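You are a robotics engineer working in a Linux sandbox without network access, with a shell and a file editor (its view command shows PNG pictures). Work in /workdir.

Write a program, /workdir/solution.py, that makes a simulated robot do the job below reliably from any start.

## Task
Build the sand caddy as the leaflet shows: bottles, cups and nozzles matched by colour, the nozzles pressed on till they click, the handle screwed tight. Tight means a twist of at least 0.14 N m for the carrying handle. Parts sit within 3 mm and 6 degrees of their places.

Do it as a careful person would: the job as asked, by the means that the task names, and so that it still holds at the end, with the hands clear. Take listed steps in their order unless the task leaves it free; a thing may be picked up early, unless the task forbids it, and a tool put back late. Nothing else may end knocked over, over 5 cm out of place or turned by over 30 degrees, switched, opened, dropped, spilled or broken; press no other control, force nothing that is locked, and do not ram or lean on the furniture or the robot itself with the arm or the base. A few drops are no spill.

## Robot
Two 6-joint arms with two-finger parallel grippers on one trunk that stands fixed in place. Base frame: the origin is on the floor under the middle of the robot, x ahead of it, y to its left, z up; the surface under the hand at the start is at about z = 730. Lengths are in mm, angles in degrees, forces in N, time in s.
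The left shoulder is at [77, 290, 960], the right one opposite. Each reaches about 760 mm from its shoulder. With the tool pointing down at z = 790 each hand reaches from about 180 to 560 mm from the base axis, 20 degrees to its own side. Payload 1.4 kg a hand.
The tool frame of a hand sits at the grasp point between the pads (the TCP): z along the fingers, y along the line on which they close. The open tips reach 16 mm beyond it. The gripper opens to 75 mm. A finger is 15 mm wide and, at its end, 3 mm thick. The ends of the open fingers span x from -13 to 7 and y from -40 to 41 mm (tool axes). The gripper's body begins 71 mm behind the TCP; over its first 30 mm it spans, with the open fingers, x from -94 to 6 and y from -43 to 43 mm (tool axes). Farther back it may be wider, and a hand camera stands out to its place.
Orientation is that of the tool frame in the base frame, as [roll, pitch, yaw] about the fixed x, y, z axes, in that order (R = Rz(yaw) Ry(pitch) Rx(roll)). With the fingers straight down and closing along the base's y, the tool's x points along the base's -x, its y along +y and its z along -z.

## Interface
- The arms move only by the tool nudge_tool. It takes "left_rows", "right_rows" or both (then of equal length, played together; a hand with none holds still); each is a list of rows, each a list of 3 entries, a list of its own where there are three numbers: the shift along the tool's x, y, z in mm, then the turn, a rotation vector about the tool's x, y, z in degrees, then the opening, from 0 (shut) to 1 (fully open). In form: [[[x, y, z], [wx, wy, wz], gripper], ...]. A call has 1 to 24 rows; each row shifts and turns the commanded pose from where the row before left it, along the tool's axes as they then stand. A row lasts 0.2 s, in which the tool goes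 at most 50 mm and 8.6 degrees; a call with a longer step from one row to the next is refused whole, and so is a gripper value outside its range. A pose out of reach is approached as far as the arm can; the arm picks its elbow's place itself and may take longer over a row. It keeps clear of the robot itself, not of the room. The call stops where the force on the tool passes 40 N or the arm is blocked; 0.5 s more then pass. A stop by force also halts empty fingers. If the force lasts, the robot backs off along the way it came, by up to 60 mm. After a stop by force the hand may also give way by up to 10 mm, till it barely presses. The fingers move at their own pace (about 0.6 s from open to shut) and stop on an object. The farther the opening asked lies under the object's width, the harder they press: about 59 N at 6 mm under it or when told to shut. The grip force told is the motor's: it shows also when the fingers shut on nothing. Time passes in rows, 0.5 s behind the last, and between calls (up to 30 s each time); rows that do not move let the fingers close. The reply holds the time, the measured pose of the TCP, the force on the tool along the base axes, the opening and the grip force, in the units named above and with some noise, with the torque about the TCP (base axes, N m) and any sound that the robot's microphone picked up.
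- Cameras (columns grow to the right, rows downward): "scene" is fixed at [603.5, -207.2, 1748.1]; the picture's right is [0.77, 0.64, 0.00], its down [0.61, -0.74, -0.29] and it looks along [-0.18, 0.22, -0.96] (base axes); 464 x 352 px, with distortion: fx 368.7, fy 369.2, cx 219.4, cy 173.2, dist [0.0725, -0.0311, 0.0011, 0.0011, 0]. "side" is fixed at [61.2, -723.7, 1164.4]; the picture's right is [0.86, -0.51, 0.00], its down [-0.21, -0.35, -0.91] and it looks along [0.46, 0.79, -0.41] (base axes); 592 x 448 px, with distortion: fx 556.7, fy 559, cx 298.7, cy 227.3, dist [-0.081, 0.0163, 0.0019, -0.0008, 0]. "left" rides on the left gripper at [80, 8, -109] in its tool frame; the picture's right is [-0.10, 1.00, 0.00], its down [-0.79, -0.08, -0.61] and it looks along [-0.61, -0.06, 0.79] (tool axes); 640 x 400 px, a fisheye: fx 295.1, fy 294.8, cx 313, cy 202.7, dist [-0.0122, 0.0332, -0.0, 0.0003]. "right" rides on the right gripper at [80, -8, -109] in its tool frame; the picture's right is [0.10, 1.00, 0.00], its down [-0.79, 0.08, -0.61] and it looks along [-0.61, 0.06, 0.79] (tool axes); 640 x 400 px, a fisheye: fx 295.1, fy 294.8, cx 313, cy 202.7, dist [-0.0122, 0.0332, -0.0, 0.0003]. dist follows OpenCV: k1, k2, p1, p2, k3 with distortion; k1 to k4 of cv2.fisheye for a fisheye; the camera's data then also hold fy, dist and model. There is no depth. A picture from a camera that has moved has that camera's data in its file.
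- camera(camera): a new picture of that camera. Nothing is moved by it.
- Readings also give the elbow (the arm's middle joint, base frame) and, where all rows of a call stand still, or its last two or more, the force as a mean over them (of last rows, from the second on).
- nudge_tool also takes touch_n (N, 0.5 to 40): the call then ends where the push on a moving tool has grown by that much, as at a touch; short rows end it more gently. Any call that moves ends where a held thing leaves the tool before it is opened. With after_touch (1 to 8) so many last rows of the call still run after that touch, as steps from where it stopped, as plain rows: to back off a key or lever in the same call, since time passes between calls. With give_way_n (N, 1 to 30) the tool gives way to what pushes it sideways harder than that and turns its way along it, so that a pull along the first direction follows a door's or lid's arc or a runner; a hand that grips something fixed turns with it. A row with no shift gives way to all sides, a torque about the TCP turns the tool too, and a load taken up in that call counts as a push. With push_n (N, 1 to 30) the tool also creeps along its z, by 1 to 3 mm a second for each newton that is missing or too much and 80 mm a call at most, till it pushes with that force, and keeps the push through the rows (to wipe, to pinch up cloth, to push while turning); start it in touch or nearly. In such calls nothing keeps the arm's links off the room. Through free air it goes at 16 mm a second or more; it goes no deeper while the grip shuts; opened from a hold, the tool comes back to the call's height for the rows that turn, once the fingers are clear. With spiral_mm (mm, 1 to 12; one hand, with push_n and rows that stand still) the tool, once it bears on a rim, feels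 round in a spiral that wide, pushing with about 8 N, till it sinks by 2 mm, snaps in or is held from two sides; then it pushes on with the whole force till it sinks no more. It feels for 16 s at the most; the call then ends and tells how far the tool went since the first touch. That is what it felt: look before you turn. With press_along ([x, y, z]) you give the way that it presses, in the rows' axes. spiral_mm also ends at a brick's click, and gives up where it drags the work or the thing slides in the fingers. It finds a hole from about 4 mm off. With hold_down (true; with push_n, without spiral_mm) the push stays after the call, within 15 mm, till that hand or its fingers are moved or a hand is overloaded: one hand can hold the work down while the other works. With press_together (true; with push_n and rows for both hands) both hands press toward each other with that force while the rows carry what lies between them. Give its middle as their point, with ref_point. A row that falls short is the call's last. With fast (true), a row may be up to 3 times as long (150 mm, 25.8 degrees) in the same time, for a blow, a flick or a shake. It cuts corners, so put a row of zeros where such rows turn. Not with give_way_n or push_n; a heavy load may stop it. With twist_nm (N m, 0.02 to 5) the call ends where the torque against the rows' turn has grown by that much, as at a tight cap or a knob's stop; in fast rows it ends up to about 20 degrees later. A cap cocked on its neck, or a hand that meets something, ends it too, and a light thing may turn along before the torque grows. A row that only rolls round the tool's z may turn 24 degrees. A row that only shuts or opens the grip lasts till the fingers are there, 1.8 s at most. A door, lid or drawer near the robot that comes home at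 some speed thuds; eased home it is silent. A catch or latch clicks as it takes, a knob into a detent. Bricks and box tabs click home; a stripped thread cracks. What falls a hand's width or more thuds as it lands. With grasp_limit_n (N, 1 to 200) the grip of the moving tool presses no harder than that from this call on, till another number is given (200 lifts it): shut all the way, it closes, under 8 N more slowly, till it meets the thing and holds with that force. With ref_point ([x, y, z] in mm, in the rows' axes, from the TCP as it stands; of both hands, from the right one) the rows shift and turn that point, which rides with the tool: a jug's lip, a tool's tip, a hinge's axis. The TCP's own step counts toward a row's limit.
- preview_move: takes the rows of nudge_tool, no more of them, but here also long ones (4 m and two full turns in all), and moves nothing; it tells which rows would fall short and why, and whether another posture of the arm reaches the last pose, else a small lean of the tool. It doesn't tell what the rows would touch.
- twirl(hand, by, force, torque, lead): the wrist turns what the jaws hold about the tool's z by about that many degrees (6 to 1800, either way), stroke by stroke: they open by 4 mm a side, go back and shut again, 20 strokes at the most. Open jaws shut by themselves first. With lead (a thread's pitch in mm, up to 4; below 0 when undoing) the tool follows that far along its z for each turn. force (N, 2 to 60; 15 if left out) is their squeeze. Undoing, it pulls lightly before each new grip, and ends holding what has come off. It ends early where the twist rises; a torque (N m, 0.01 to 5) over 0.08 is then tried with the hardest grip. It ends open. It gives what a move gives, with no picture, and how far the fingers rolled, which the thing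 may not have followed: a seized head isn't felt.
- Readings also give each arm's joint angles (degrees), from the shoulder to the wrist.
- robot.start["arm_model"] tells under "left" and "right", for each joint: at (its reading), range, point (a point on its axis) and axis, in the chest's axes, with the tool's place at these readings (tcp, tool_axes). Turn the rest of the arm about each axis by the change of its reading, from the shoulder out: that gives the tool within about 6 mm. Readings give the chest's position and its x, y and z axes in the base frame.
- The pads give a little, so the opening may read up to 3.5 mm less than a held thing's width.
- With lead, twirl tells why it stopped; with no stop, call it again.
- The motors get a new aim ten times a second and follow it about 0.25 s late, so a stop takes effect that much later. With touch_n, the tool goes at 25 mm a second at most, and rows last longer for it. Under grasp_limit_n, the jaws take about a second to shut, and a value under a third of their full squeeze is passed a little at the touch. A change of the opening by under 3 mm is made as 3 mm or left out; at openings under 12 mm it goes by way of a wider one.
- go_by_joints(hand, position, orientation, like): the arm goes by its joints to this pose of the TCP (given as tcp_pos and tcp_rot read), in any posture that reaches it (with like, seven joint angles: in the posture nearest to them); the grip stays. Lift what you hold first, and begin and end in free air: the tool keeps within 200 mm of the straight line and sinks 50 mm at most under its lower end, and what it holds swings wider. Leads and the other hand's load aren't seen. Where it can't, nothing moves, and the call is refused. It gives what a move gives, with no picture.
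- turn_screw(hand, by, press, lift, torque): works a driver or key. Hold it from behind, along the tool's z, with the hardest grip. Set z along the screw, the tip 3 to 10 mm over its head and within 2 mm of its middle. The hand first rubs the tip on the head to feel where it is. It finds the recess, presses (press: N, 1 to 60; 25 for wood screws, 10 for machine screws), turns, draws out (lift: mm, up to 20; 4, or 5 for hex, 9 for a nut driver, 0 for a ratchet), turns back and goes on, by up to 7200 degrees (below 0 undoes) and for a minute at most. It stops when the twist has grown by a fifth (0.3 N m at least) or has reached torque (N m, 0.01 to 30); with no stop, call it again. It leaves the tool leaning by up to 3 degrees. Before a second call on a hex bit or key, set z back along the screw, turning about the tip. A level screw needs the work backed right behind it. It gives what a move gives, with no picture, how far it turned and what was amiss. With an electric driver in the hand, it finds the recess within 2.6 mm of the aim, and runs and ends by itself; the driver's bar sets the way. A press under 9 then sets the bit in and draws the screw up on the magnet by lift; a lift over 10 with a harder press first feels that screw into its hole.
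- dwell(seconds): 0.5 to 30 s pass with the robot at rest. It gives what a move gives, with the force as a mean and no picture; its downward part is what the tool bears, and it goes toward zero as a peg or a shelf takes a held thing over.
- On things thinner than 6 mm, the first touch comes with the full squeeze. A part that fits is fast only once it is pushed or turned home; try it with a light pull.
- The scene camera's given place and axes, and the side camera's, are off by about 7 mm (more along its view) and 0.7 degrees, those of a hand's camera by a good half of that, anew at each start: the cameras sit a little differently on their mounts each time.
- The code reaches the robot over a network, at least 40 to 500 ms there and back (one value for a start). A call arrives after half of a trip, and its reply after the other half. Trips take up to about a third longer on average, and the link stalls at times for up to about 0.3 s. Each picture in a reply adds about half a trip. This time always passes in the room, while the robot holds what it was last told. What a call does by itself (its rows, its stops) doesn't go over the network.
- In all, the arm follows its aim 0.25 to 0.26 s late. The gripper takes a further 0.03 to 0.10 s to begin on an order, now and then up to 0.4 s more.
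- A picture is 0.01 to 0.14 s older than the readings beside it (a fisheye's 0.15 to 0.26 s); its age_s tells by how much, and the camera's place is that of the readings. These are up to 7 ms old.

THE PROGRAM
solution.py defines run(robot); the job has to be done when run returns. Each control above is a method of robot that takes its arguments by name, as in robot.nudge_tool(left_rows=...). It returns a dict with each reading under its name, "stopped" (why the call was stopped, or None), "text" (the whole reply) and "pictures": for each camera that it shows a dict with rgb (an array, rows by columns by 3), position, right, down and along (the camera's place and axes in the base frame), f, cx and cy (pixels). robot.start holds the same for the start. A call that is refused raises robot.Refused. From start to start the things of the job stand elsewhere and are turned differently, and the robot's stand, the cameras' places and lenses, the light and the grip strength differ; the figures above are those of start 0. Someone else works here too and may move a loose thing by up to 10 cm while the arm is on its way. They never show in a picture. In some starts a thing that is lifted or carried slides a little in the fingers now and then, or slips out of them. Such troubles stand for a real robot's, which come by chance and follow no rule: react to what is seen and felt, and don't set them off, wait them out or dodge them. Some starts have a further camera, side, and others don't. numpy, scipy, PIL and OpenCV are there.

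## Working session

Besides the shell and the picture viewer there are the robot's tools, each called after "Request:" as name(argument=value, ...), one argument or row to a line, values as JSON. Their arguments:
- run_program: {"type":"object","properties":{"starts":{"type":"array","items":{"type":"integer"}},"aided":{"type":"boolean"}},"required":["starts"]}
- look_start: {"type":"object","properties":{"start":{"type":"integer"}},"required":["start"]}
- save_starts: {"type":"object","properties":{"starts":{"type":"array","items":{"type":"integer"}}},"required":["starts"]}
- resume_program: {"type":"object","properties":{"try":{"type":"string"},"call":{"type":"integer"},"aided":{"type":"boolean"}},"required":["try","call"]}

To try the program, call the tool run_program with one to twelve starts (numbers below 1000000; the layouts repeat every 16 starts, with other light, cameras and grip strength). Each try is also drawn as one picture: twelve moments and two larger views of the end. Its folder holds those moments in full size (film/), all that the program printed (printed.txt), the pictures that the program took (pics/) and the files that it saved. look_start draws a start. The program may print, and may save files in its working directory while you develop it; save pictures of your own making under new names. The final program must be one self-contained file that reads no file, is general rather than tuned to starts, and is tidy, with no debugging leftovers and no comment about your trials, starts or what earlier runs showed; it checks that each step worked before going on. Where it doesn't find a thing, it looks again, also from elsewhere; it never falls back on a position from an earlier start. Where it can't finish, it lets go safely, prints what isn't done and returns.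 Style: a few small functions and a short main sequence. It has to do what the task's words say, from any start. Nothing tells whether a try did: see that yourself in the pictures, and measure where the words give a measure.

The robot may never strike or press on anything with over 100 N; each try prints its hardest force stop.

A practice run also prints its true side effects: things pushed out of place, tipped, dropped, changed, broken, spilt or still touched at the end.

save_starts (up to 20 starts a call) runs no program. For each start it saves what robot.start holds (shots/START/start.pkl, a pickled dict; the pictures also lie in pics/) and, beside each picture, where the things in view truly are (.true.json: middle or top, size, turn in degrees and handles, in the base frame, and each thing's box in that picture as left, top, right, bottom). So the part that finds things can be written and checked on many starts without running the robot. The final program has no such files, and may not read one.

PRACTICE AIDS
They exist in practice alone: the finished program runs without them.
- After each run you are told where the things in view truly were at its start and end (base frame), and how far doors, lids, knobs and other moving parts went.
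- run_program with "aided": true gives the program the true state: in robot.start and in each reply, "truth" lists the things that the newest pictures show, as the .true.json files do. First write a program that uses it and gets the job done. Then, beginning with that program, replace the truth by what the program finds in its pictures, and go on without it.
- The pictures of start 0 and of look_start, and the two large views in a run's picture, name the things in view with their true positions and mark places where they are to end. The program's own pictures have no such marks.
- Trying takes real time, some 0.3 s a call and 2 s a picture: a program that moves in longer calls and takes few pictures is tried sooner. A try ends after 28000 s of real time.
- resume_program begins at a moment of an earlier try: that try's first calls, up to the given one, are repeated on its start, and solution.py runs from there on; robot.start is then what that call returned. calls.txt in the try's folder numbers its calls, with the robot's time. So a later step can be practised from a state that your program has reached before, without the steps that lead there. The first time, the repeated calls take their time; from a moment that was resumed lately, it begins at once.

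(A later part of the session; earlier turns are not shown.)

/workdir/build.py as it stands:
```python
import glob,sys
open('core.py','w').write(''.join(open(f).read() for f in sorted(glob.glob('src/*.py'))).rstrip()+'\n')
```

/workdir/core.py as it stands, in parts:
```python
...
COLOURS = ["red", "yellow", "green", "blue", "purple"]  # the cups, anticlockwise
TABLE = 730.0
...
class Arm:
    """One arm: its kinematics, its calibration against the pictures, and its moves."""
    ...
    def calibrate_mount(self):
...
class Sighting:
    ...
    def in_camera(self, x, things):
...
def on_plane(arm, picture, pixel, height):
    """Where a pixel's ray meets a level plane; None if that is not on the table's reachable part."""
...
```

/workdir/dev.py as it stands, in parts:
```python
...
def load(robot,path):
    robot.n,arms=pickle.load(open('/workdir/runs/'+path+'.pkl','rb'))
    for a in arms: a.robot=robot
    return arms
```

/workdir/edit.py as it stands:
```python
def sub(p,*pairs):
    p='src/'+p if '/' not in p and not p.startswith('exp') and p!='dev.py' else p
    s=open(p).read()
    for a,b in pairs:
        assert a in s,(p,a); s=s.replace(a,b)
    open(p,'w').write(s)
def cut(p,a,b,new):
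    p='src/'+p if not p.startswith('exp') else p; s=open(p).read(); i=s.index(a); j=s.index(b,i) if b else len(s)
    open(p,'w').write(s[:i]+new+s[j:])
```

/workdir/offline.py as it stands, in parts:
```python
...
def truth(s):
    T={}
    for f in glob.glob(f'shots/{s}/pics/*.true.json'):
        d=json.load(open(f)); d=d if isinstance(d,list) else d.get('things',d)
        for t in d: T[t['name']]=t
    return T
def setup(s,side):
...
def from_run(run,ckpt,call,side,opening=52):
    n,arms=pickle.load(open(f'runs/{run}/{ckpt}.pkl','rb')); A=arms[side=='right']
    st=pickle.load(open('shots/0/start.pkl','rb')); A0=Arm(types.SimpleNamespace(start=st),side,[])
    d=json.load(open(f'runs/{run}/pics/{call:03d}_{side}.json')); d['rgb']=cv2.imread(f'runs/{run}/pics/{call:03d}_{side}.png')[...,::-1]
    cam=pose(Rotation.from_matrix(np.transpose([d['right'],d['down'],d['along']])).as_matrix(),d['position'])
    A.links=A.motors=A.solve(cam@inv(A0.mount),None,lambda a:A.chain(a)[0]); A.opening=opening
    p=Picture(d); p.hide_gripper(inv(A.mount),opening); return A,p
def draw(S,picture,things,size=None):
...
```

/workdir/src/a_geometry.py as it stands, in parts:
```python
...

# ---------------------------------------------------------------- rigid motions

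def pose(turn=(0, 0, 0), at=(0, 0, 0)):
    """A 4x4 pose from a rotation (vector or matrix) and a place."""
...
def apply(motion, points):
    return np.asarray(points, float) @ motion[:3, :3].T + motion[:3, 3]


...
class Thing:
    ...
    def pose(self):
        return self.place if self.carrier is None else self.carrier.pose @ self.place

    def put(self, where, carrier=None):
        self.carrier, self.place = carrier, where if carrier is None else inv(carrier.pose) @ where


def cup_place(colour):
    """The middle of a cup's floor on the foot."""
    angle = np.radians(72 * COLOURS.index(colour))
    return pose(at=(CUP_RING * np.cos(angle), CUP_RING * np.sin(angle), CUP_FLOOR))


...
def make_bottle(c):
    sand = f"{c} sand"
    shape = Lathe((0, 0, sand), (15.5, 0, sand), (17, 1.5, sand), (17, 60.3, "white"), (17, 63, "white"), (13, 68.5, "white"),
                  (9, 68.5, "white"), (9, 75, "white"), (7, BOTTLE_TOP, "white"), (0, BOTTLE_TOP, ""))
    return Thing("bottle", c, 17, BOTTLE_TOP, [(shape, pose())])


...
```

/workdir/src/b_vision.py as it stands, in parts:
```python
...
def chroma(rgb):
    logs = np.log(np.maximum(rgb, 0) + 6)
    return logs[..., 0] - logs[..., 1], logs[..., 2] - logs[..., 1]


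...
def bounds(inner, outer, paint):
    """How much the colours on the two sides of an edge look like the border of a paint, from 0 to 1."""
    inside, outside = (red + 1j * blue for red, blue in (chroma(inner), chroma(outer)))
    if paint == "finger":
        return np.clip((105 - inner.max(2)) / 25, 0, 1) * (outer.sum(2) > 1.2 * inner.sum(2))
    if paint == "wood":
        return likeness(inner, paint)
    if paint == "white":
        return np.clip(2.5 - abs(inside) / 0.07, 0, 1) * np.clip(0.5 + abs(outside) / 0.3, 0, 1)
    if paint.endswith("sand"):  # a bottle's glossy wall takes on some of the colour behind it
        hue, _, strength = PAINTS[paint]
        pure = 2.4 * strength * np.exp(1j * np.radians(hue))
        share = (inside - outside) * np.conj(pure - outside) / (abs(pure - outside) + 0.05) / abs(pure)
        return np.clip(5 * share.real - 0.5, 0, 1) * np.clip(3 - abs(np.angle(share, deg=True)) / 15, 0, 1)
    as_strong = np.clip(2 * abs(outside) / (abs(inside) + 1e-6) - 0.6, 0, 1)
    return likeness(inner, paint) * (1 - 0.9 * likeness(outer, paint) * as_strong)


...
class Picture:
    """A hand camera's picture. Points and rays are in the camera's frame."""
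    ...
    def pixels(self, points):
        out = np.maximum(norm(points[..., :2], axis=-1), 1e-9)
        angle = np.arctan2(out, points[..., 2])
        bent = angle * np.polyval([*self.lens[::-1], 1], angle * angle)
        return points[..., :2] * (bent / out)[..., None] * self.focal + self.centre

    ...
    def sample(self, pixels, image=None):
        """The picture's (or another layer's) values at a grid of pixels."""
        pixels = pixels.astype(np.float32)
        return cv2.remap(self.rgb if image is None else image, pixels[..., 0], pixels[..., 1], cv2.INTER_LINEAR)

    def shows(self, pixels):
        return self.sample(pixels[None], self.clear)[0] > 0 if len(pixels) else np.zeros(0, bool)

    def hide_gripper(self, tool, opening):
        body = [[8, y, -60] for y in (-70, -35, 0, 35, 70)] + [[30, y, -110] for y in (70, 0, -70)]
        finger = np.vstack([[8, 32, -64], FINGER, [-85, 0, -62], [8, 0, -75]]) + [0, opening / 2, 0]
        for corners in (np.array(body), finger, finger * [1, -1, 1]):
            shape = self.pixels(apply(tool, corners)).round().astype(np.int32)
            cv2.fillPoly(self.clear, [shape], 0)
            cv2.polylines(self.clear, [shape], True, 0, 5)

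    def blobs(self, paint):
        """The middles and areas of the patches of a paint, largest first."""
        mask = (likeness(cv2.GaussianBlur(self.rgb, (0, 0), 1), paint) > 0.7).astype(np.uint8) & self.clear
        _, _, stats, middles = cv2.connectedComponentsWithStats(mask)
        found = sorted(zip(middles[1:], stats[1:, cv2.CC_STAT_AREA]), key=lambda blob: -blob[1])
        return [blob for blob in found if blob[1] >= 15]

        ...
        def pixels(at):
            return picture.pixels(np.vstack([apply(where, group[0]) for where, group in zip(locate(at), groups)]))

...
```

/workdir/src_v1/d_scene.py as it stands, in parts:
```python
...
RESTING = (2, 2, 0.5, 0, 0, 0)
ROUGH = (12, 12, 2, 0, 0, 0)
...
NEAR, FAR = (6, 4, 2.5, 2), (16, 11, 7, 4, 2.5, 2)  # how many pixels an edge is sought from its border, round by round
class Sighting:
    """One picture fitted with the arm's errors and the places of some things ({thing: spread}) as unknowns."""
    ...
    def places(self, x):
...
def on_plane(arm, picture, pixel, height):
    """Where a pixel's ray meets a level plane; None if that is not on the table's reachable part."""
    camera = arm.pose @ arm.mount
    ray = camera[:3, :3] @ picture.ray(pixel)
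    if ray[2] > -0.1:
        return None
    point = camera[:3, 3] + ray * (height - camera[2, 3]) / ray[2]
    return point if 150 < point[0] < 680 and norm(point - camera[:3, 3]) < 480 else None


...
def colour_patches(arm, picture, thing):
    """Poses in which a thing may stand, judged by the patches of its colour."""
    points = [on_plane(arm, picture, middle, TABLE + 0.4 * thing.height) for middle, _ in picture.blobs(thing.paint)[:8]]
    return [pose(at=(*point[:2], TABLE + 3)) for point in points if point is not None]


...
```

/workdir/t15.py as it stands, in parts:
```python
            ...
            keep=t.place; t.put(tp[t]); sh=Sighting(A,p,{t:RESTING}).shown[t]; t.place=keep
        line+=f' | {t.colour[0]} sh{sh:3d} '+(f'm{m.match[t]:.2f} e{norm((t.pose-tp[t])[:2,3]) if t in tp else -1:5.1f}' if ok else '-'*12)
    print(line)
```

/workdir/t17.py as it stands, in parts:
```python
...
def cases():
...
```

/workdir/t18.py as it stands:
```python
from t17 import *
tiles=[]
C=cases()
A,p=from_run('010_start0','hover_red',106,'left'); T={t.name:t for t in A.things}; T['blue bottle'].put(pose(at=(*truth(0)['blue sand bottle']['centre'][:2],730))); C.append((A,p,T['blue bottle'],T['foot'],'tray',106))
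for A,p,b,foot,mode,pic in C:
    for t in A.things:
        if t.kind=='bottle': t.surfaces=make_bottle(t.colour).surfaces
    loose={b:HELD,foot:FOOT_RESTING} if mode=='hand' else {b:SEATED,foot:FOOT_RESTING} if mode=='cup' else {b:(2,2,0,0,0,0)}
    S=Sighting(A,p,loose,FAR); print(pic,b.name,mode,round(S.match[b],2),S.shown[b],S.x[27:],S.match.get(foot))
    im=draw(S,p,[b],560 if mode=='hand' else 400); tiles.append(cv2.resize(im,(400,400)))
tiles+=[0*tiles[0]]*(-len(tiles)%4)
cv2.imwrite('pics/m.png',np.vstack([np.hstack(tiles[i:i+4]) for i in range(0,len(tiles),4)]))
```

View /workdir/pics/m.png

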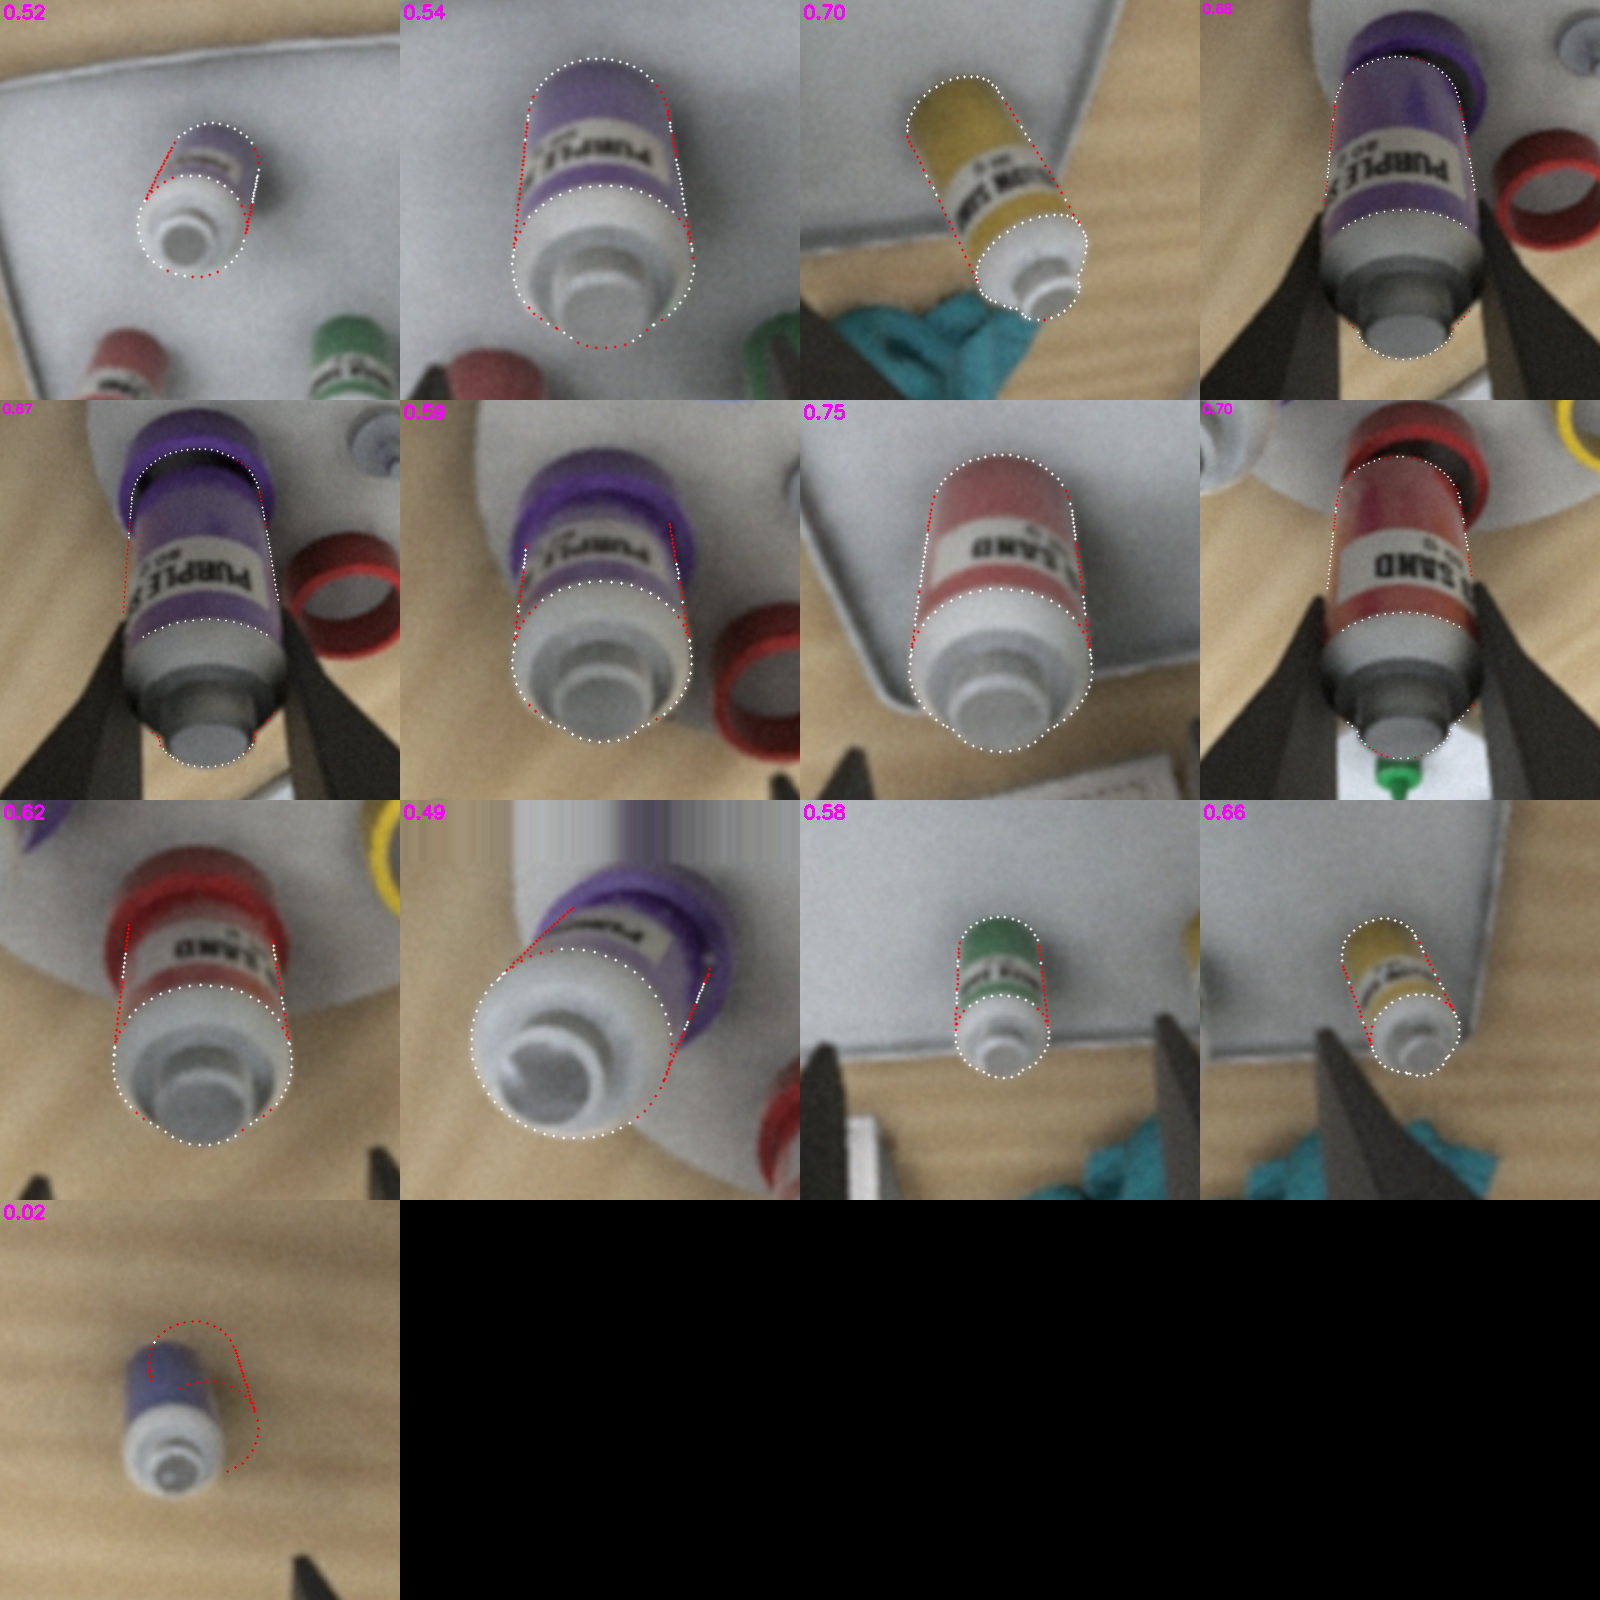

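```bash
cd /workdir && python3 - <<'E'
from edit import *
sub('a_geometry.py',
('(0, 0, sand), (15.5, 0, sand), (17, 1.5, sand), (17, 60.3, "white"), (17, 63, "white"), (13, 68.5, "white"),','(0, 0, sand), (15.5, 0, sand), (16.4, 1, sand), (16.4, 59.6, "white"), (17, 63, "white"), (13, 68.5, "white"),'))
sub('b_vision.py',
('''        return np.clip(5 * share.real - 0.5, 0, 1) * np.clip(3 - abs(np.angle(share, deg=True)) / 15, 0, 1)
''','''        tinted = np.clip(8 * (inside / pure).real, 0, 1)
        return tinted * np.clip(5 * share.real - 0.5, 0, 1) * np.clip(3 - abs(np.angle(share, deg=True)) / 15, 0, 1)
'''))
sub('d_scene.py',('< 480 else','< 540 else'))
E
python3 build.py; sed -i 's/pose(at=(\*truth(0)\[.blue sand bottle.\]\[.centre.\]\[:2\],730))/colour_patches(A,p,T["blue bottle"])[0]/; s/else {b:(2,2,0,0,0,0)}/else {b:ROUGH}/' t18.py; python3 t18.py; cat > t19.py <<'E'
from offline import *
for s in range(16):
    A,p,foot,B,N,H,tp=setup(s,'left'); line=f'{s:2d}'
    for t in B:
        good=[];bad=[]
        for g in colour_patches(A,p,t):
            if norm((foot.pose-g)[:2,3])<85: continue
            t.put(g); S=Sighting(A,p,{t:ROUGH},FAR); w=S.places(S.x)[t]; e=norm((w-tp[t])[:2,3]) if t in tp else 99
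            (good if e<8 else bad).append((round(S.match[t],2),S.shown[t],round(e,1)))
        sh=0
        if t in tp: t.put(tp[t]); sh=Sighting(A,p,{t:RESTING}).shown[t]
        t.place=None
        line+=f' | {t.colour[0]} sh{sh:3d} '+('%.2f e%.1f'%(max(good)[0],max(good)[2]) if good else '---------')+(' F%.2f/%2d'%max(bad)[:2] if bad else ' '*9)
    print(line)
E
python3 t19.py
```

```text
51 purple bottle tray 0.54 91 [-0.15 -1.37  0.59] None
54 purple bottle tray 0.59 143 [ 0.03 -2.41 -0.6 ] None
54 yellow bottle tray 0.81 115 [-0.12 -2.03  0.13] None
63 purple bottle hand 0.71 131 [-0.18  0.07  0.38 -0.03 -0.32 -0.09 -0.68 -0.17] 0.9233511586452763
71 purple bottle hand 0.68 136 [-3.32 -0.09  0.99 -0.28  4.03 -0.08 -0.31  0.02] 0.9247311827956989
79 purple bottle cup 0.51 109 [-0.71 -0.55  0.36 -1.7  -0.22] 0.8625
83 red bottle tray 0.76 147 [ 0.53 -1.63  1.51] None
89 red bottle hand 0.82 122 [-0.52 -0.02  0.77  0.19 -0.43  0.08 -0.82 -0.16] 0.7185792349726776
101 red bottle cup 0.57 108 [-0.87  0.35  0.22 -1.21 -0.48] 0.7119205298013245
101 purple bottle cup 0.46 119 [-0.35 -0.5   0.24 -1.4  -0.42] 0.6996699669966997
104 green bottle tray 0.73 85 [-0.77  1.01 -0.17] None
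104 yellow bottle tray 0.78 85 [-1.41  0.43  0.18] None
106 blue bottle tray 0.15 53 [ 6.77 -5.88  0.19] None
 0 | r sh 37 0.82 e1.2          | y sh 69 0.76 e2.2          | g sh  0 --------- F0.14/77 | b sh 82 0.82 e3.0 F0.10/77 | p sh 32 0.59 e0.4 F0.38/37Traceback (most recent call last):
    m, n = a.shape[-2:]
    ^^^^
ValueError: not enough values to unpack (expected 2, got 0)

During handling of the above exception, another exception occurred:

Traceback (most recent call last):
  File "/workdir/t19.py", line 3, in <module>
    A,p,foot,B,N,H,tp=setup(s,'left'); line=f'{s:2d}'
                      ~~~~~^^^^^^^^^^
  File "/workdir/offline.py", line 16, in setup
    g=guess_foot(A,p); A.errors[BASE]=change(pose(at=-A.base)@foot.pose@inv(g)@pose(at=A.base))
                                                                        ~~~^^^
numpy.linalg.LinAlgError: 0-dimensional array given. Array must be at least two-dimensional
```

View /workdir/pics/m.png

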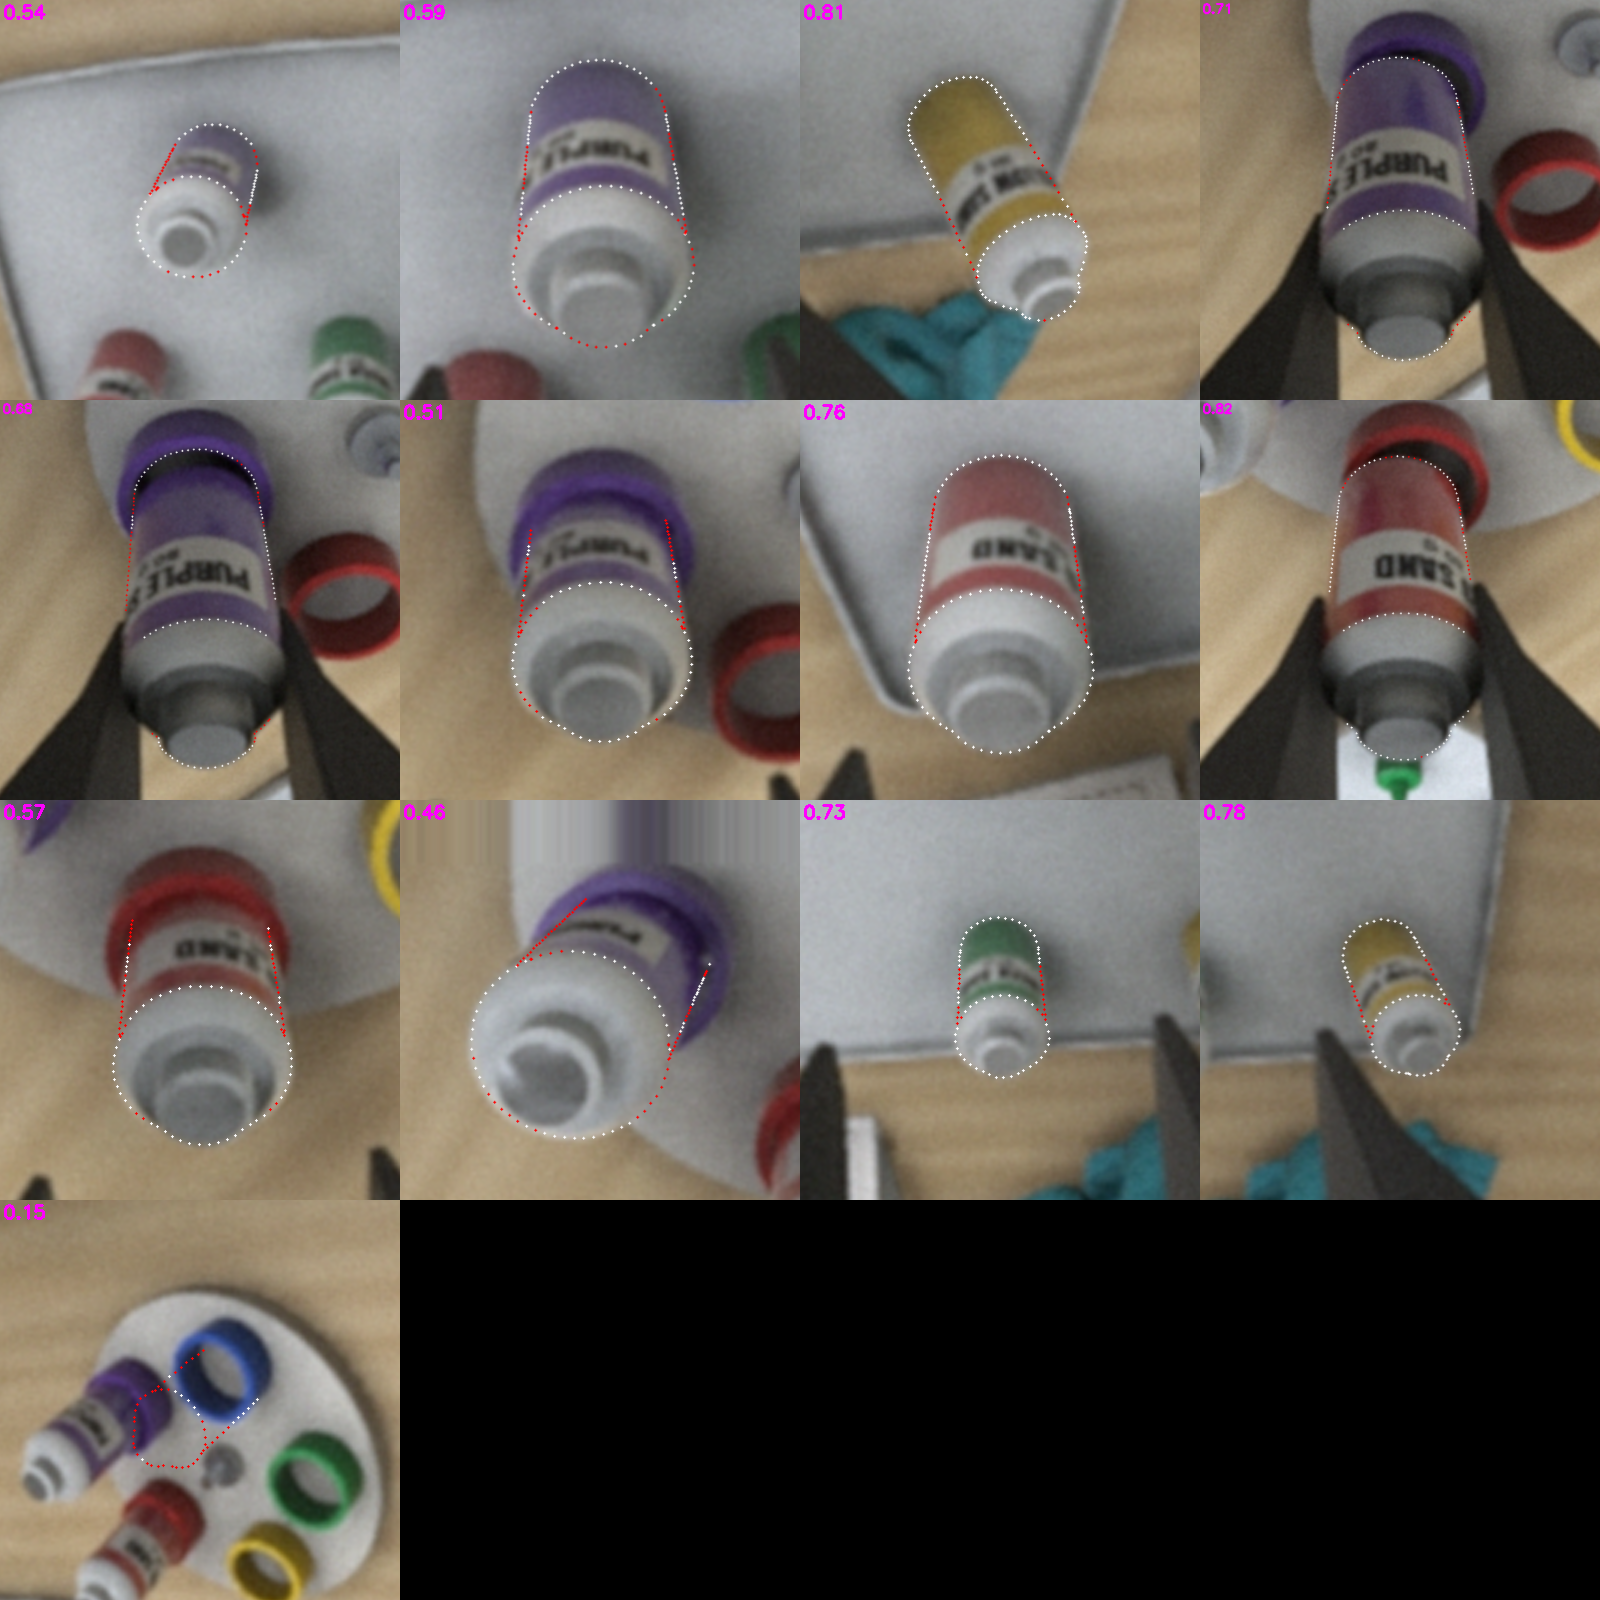

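```bash
cd /workdir && python3 - <<'E'
from edit import *
sub('b_vision.py',
('''        tinted = np.clip(8 * (inside / pure).real, 0, 1)
''','''        tinted = np.clip(8 * (inside / pure).real, 0, 1) * np.clip(4 - 4 * (outside / pure).real, 0, 1)
'''))
E
python3 build.py; sed -i 's/T\["blue bottle"\])\[0\]/T["blue bottle"])[1]/' t18.py; python3 t18.py; cat > t20.py <<'E'
from offline import *
s=1;side='left'
st=pickle.load(open(f'shots/{s}/start.pkl','rb')); T=truth(s); print(T['caddy foot'])
A=Arm(types.SimpleNamespace(start=st),side,[]); A.calibrate_mount()
p=Picture(st['pictures'][side]); p.hide_gripper(inv(A.mount),A.opening)
for c in COLOURS: print(c,[(m.round(),a,on_plane(A,p,m,754)) for m,a in p.blobs(c)[:3]])
cv2.imwrite('pics/a.png',np.clip(p.rgb,0,255).astype(np.uint8)[...,::-1]*(p.clear[...,None]*.5+.5))
E
python3 t20.py
```

```text
51 purple bottle tray 0.54 91 [-0.15 -1.37  0.59] None
54 purple bottle tray 0.59 143 [ 0.03 -2.41 -0.6 ] None
54 yellow bottle tray 0.81 115 [-0.12 -2.03  0.13] None
63 purple bottle hand 0.59 129 [-0.09  0.07  0.38 -0.01 -0.48 -0.09 -0.68 -0.17] 0.9252669039145908
71 purple bottle hand 0.6 132 [-0.19  0.2   0.43  0.14 -0.39 -0.08 -0.31  0.02] 0.91005291005291
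79 purple bottle cup 0.45 109 [-0.68 -0.48  0.37 -1.69 -0.22] 0.8625
83 red bottle tray 0.76 147 [ 0.53 -1.63  1.51] None
89 red bottle hand 0.75 121 [-0.46 -0.02  0.78  0.22 -0.54  0.08 -0.82 -0.16] 0.7166212534059946
101 red bottle cup 0.48 108 [-0.87  0.42  0.23 -1.21 -0.47] 0.7119205298013245
101 purple bottle cup 0.46 118 [-0.37 -0.56  0.24 -1.4  -0.42] 0.6973684210526315
104 green bottle tray 0.73 85 [-0.77  1.01 -0.17] None
104 yellow bottle tray 0.78 85 [-1.41  0.43  0.18] None
106 blue bottle tray 0.5 42 [11.09  2.62 -0.19] None
{'name': 'caddy foot', 'centre': [526.0, -56.0, 747.0], 'size': [170.0, 170.0, 34.0], 'yaw': 85.0, 'tilt': 0, 'foot_top_z': [730.0, 764.0], 'box': [53, 209, 127, 283]}
red [(array([ 95., 270.]), np.int32(230), None), (array([ 28., 250.]), np.int32(76), None), (array([ 92., 293.]), np.int32(47), None)]
yellow [(array([107., 259.]), np.int32(306), None), (array([289., 261.]), np.int32(178), array([542.69, 363.  , 754.  ])), (array([290., 280.]), np.int32(37), array([590.36, 357.53, 754.  ]))]
green [(array([ 86., 234.]), np.int32(371), None), (array([ 27., 223.]), np.int32(101), None), (array([ 83., 318.]), np.int32(26), None)]
blue [(array([256., 215.]), np.int32(456), array([449.91, 333.09, 754.  ])), (array([ 64., 231.]), np.int32(309), None), (array([ 10., 223.]), np.int32(95), None)]
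purple [(array([ 71., 253.]), np.int32(274), None), (array([187., 222.]), np.int32(121), array([452.85, 228.28, 754.  ])), (array([ 46., 251.]), np.int32(87), None)][ WARN:0@0.250] global loadsave.cpp:1063 imwrite_ Unsupported depth image for selected encoder is fallbacked to CV_8U.
```

```bash
cd /workdir && python3 - <<'E'
from edit import *
sub('d_scene.py',
('''    return point if 150 < point[0] < 680 and norm(point - camera[:3, 3]) < 540 else None''','''    return point if 150 < point[0] < 680 else None'''),
('''    return [pose(at=(*point[:2], TABLE + 3)) for point in points if point is not None]''','''    return [pose(at=(*point[:2], TABLE + 3)) for point in points if point is not None and norm(point - arm.pose[:3, 3]) < 400]'''))
E
python3 build.py; python3 t19.py; cat > t20.py <<'E'
from offline import *
A,p=from_run('010_start0','hover_red',106,'left'); T={t.name:t for t in A.things}; t=T['blue bottle']; t.surfaces=make_bottle('blue').surfaces
print(p.blobs(t.paint)[:8])
for g in colour_patches(A,p,t):
    t.put(g); S=Sighting(A,p,{t:ROUGH},FAR); print(g[:3,3],S.match[t],S.shown[t],S.x[27:])
E
python3 t20.py
```

```text
 0 | r sh 37 0.82 e1.2          | y sh 69 0.76 e2.2          | g sh  0 --------- F0.14/77 | b sh 82 0.82 e3.0          | p sh 32 0.59 e0.4 F0.38/37
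 1 | r sh  0 ---------          | y sh 77 0.79 e3.7 F0.74/77 | g sh  0 ---------          | b sh 45 0.89 e4.2          | p sh 31 --------- F0.32/38
 2 | r sh 30 0.90 e1.1 F0.23/77 | y sh 77 0.73 e2.5 F0.10/77 | g sh 78 0.79 e3.1 F0.17/81 | b sh 79 0.75 e2.3          | p sh 78 0.65 e2.0 F0.24/78
 3 | r sh  0 ---------          | y sh 77 ---------          | g sh 52 0.65 e2.0 F0.13/79 | b sh 82 0.88 e1.1 F0.09/77 | p sh 78 0.74 e2.3 F0.28/78
 4 | r sh  0 ---------          | y sh 79 ---------          | g sh 81 --------- F0.10/77 | b sh 80 ---------          | p sh 79 0.67 e1.5 F0.34/77
 5 | r sh 45 0.89 e1.9 F0.52/31 | y sh 77 0.81 e5.1 F0.20/20 | g sh 26 --------- F0.36/33 | b sh 76 0.83 e2.6          | p sh 80 0.59 e2.3 F0.25/81
 6 | r sh 10 --------- F0.28/17 | y sh 81 ---------          | g sh 81 0.86 e1.9 F0.11/76 | b sh 77 0.74 e2.8 F0.26/80 | p sh 81 0.67 e1.0 F0.21/81
 7 | r sh 48 0.84 e2.3 F0.12/41 | y sh 77 0.79 e5.3 F0.09/34 | g sh  0 --------- F0.11/79 | b sh 84 0.79 e5.5          | p sh 39 0.57 e2.4 F0.42/43
 8 | r sh 54 0.89 e1.2 F0.20/79 | y sh 78 0.73 e2.8          | g sh 41 0.76 e2.1 F0.39/44 | b sh 78 0.73 e2.8          | p sh 71 0.52 e1.4 F0.28/71
 9 | r sh 82 0.84 e0.1 F0.12/34 | y sh 77 0.82 e1.3 F0.00/37 | g sh 13 --------- F0.28/20 | b sh 82 0.71 e2.0          | p sh 59 0.78 e0.7 F0.28/67
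10 | r sh 47 0.94 e0.4 F0.00/31 | y sh 79 0.80 e2.5 F0.07/29 | g sh 10 --------- F0.24/20 | b sh 53 0.73 e2.9          | p sh 69 0.67 e2.0 F0.28/78
11 | r sh  0 ---------          | y sh 78 0.77 e7.5          | g sh 44 0.78 e6.2          | b sh 71 --------- F0.62/72 | p sh 24 --------- F0.69/72
12 | r sh  0 --------- F0.45/29 | y sh 77 0.84 e0.9 F0.38/37 | g sh 79 0.84 e1.0 F0.18/79 | b sh 82 0.76 e0.3 F0.12/33 | p sh 82 0.72 e1.5 F0.54/35
13 | r sh 50 0.94 e1.0 F0.10/30 | y sh 79 0.80 e2.1          | g sh  0 --------- F0.09/79 | b sh 78 0.73 e4.6          | p sh 41 0.70 e1.2 F0.39/44
14 | r sh  0 --------- F0.00/30 | y sh 71 --------- F0.00/80 | g sh 11 --------- F0.15/79 | b sh 80 0.78 e3.8          | p sh 59 0.69 e2.0 F0.31/70
15 | r sh 23 --------- F0.44/34 | y sh 77 0.82 e2.9          | g sh 79 0.84 e2.1 F0.19/81 | b sh 82 0.88 e2.2 F0.09/79 | p sh 85 0.66 e2.3 F0.39/85
[(array([ 97.04, 107.28]), np.int32(824)), (array([322.11, 103.29]), np.int32(285)), (array([ 86.67, 273.02]), np.int32(248)), (array([ 24.76, 201.71]), np.int32(148)), (array([ 58.08, 281.95]), np.int32(37))]
[275.49  61.49 733.  ] 0.21052631578947367 57 [ 6.45 -5.25  0.27]
[291.52 336.64 733.  ] 0.4772727272727273 44 [11.09  2.62 -0.19]
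```

```bash
cd /workdir && cat > t20.py <<'E'
from offline import *
A,p=from_run('010_start0','hover_red',106,'left'); T={t.name:t for t in A.things}; t=T['blue bottle']; t.surfaces=make_bottle('blue').surfaces; T['red bottle'].put(cup_place('red')); T['red bottle'].place=None
tiles=[]
for g in colour_patches(A,p,t):
    t.put(g); S=Sighting(A,p,{t:ROUGH},FAR); print(g[:3,3],S.match[t],S.shown[t],S.x[27:])
tiles.append(draw(S,p,[t],300))
for s,c in[(11,'purple'),(11,'blue'),(12,'purple'),(7,'purple'),(5,'red'),(4,'green'),(4,'blue'),(3,'yellow'),(6,'yellow'),(14,'yellow'),(8,'purple')]:
    A,p,foot,B,N,H,tp=setup(s,'left'); t=B[COLOURS.index(c)]; best=None
    for g in colour_patches(A,p,t):
        t.put(g); S=Sighting(A,p,{t:ROUGH},FAR)
        if s in(12,7,5) and norm((S.places(S.x)[t]-tp[t])[:2,3])<8: continue
        if best is None or S.match[t]>best[0]: best=(S.match[t],draw(S,p,[t],300))
    if best is None or best[0]<.2: t.put(tp[t]); S=Sighting(A,p,{t:ROUGH},FAR); best=(0,draw(S,p,[t],300)); print(s,c,'dist',norm(tp[t][:3,3]-A.pose[:3,3]))
    cv2.putText(best[1],f'{s} {c}',(3,290),0,.6,(255,0,255),2); tiles.append(best[1])
cv2.imwrite('pics/m.png',np.vstack([np.hstack(tiles[i:i+4]) for i in range(0,len(tiles),4)]))
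E
python3 t20.py
```

```text
[275.49  61.49 733.  ] 0.21052631578947367 57 [ 6.45 -5.25  0.27]
[291.52 336.64 733.  ] 0.5681818181818182 88 [10.99  3.1  -0.55]
4 green dist 455.93900543478105
4 blue dist 439.178729847443
```

View /workdir/pics/m.png

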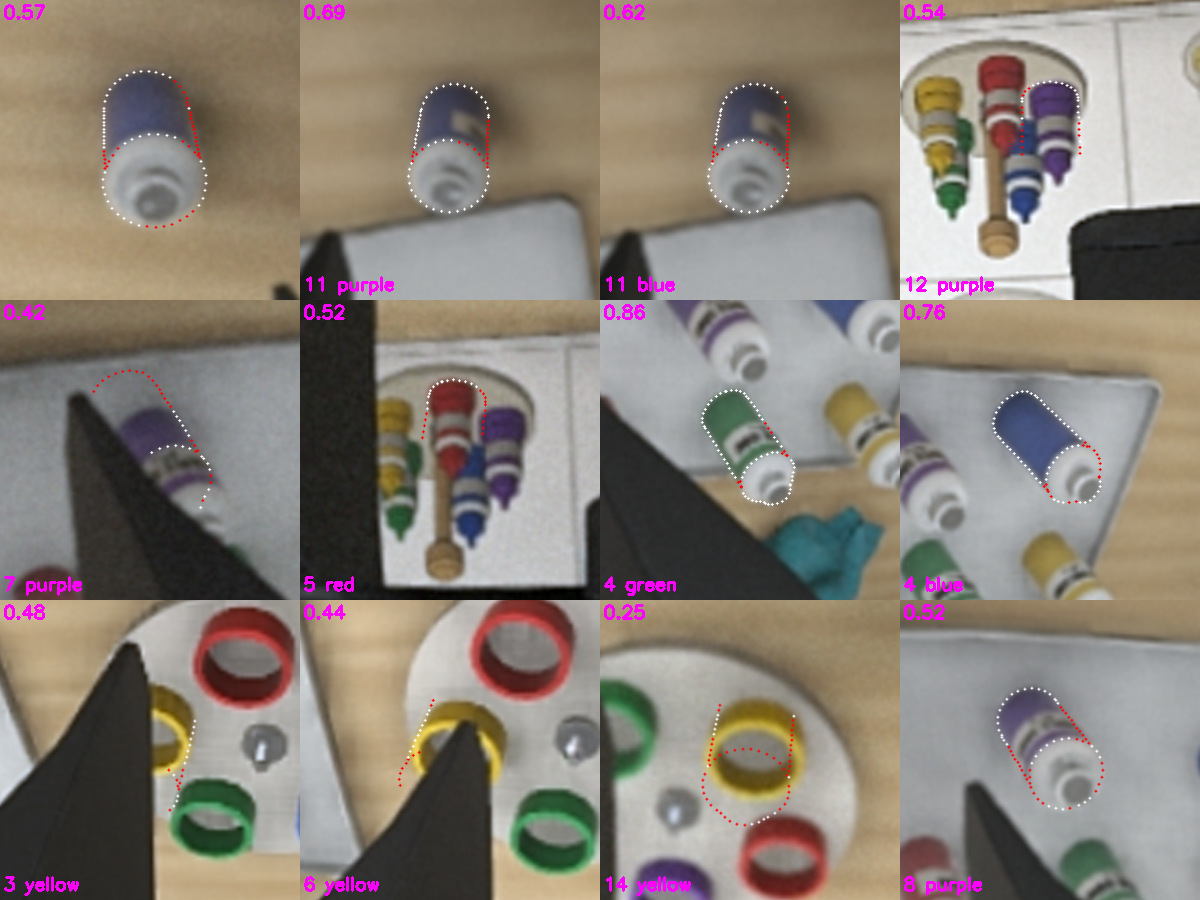

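```bash
cd /workdir && cat > t21.py <<'E'
from t17 import *
def hue(A,p,S,t):
    W=S.in_camera(S.x,[t])[0]; eye=inv(W)[:3,3]; f=np.arctan2(eye[1],eye[0]); out=[]
    for zs in((4,8,12,16,20),(53,55,57)):
        pts=np.array([[16.4*np.cos(f+a),16.4*np.sin(f+a),z] for a in np.linspace(-.8,.8,7) for z in zs]); uv=p.pixels(apply(W,pts)); ok=p.shows(uv)
        if ok.sum()<5: out.append('   -     '); continue
        r,b=chroma(np.median(p.sample(uv[None])[0][ok],0)); out.append('%4.0f %.2f'%(np.degrees(np.arctan2(b,r)),np.hypot(r,b)))
    return ' /'.join(out)
for s in range(16):
    A,p,foot,B,N,H,tp=setup(s,'left'); line=f'{s:2d}'
    for t in B:
        if t not in tp: line+=' | '+' '*22; continue
        t.put(tp[t]); S=Sighting(A,p,{t:ROUGH},FAR); t.place=None
        line+=f' | {t.colour[0]}{"T" if tp[t][2,3]<732 else " "}'+(hue(A,p,S,t) if S.match[t]>.5 else ' '*20)
    print(line)
for A,p,b,foot,mode,pic in cases():
    for t in A.things:
        if t.kind=='bottle': t.surfaces=make_bottle(t.colour).surfaces
    S=Sighting(A,p,{b:ROUGH if mode=='tray' else HELD if mode=='hand' else SEATED},FAR); print(pic,b.name,mode,hue(A,p,S,b))
E
python3 t21.py
```

```text
Traceback (most recent call last):
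  File "/workdir/t21.py", line 14, in <module>
    line+=f' | {t.colour[0]}{"T" if tp[t][2,3]<732 else " "}'+(hue(A,p,S,t) if S.match[t]>.5 else ' '*20)
                                                               ~~~^^^^^^^^^
  File "/workdir/t21.py", line 3, in hue
    W=S.in_camera(S.x,[t])[0]; eye=inv(W)[:3,3]; f=np.arctan2(eye[1],eye[0]); out=[]
      ~~~~~~~~~~~^^^^^^^^^
  File "/workdir/core.py", line 629, in in_camera
    hand, places = self.arm.true(self.arm.links, x[:len(self.arm.errors)]), self.places(x)
                                                                            ~~~~~~~~~~~^^^
  File "/workdir/core.py", line 625, in places
    places[thing], first = thing.place @ middle @ step(move) @ inv(middle), first + len(free)
                           ~~~~~~~~~~~~^~~~~~~~
ValueError: matmul: Input operand 0 does not have enough dimensions (has 0, gufunc core with signature (n?,k),(k,m?)->(n?,m?) requires 1)
```

```bash
cd /workdir && sed -i 's/S=Sighting(A,p,{t:ROUGH},FAR); t.place=None$/S=Sighting(A,p,{t:ROUGH},FAR)/; s/if S.match\[t\]>.5 else . .\*20)/if S.match[t]>.5 else " "*20); t.place=None/' t21.py && python3 t21.py
```

```text
 0 | r    0 0.39 /  -8 0.47 | y  -74 0.48 / -74 0.38 | g                      | bT  94 0.23 /  91 0.31 | p   68 0.32 /  59 0.21
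 1 | r                      | y  -76 0.51 / -75 0.48 | g                      | b  111 0.30 /  99 0.28 | p   67 0.36 /  59 0.36
 2 | r   -1 0.41 /   -      | y  -78 0.47 / -74 0.40 | g -148 0.34 /-145 0.33 | b  111 0.36 / 109 0.30 | p   71 0.31 /  59 0.25
 3 | r                      | y  -75 0.53 / -77 0.50 | g -149 0.20 /-140 0.41 | bT  93 0.26 / 104 0.31 | p   71 0.32 /  58 0.34
 4 | r                      | y  -76 0.51 / -75 0.39 | g -148 0.38 /-141 0.30 | b  110 0.34 / 104 0.37 | p   69 0.31 /  62 0.27
 5 | r    1 0.42 / -15 0.48 | y  -75 0.50 / -76 0.44 | g -142 0.40 /   -      | bT  96 0.28 / 107 0.33 | p   69 0.32 /  54 0.26
 6 | r                      | y  -75 0.50 / -77 0.48 | g -146 0.41 /-143 0.37 | bT  94 0.25 /  97 0.26 | p   70 0.35 /  61 0.32
 7 | r   -0 0.40 /  -7 0.45 | y  -76 0.52 / -74 0.40 | g                      | bT  95 0.28 /  97 0.26 | p   67 0.31 /  52 0.25
 8 | r   -0 0.41 /  -4 0.37 | y  -74 0.42 / -75 0.36 | g -146 0.37 /-144 0.27 | b  113 0.35 / 104 0.28 | p   74 0.25 /  62 0.18
 9 | r   -1 0.39 /  -9 0.44 | y  -74 0.50 / -76 0.44 | g                      | b  106 0.33 / 103 0.36 | p   70 0.30 /  59 0.28
10 | r   -0 0.42 /  -5 0.43 | y  -76 0.48 / -76 0.38 | g                      | bT  88 0.21 /  91 0.21 | p   71 0.31 /  60 0.23
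11 | r                      | y  -72 0.45 / -74 0.33 | g -147 0.34 /-145 0.26 | bT  69 0.14 /  74 0.14 | p                     
12 | r                      | y  -77 0.54 / -76 0.51 | g -143 0.41 /-140 0.39 | b  112 0.34 / 104 0.35 | p   71 0.32 /  62 0.37
13 | r   -1 0.43 /  -6 0.52 | y  -75 0.52 / -76 0.49 | g                      | bT  98 0.29 / 104 0.32 | p   69 0.32 /  57 0.28
14 | r                      | y  -77 0.52 / -75 0.39 | g                      | bT  90 0.24 / 100 0.27 | p   66 0.33 /  57 0.24
15 | r   -0 0.47 /   -      | y  -77 0.54 / -78 0.53 | g -145 0.41 /-140 0.40 | bT  95 0.28 /  97 0.33 | p   68 0.32 /  59 0.36
51 purple bottle tray   76 0.14 /  59 0.14
54 purple bottle tray   71 0.22 /  64 0.27
54 yellow bottle tray  -76 0.51 / -74 0.57
63 purple bottle hand   63 0.27 /  56 0.36
71 purple bottle hand   64 0.39 /  53 0.30
79 purple bottle cup   65 0.68 /  49 0.25
83 red bottle tray    1 0.32 /  -1 0.42
89 red bottle hand   -2 0.47 / -14 0.50
101 red bottle cup    1 0.90 /  -2 0.44
101 purple bottle cup   69 0.52 /  62 0.17
104 green bottle tray -146 0.34 /-139 0.26
104 yellow bottle tray  -75 0.45 / -72 0.38
```

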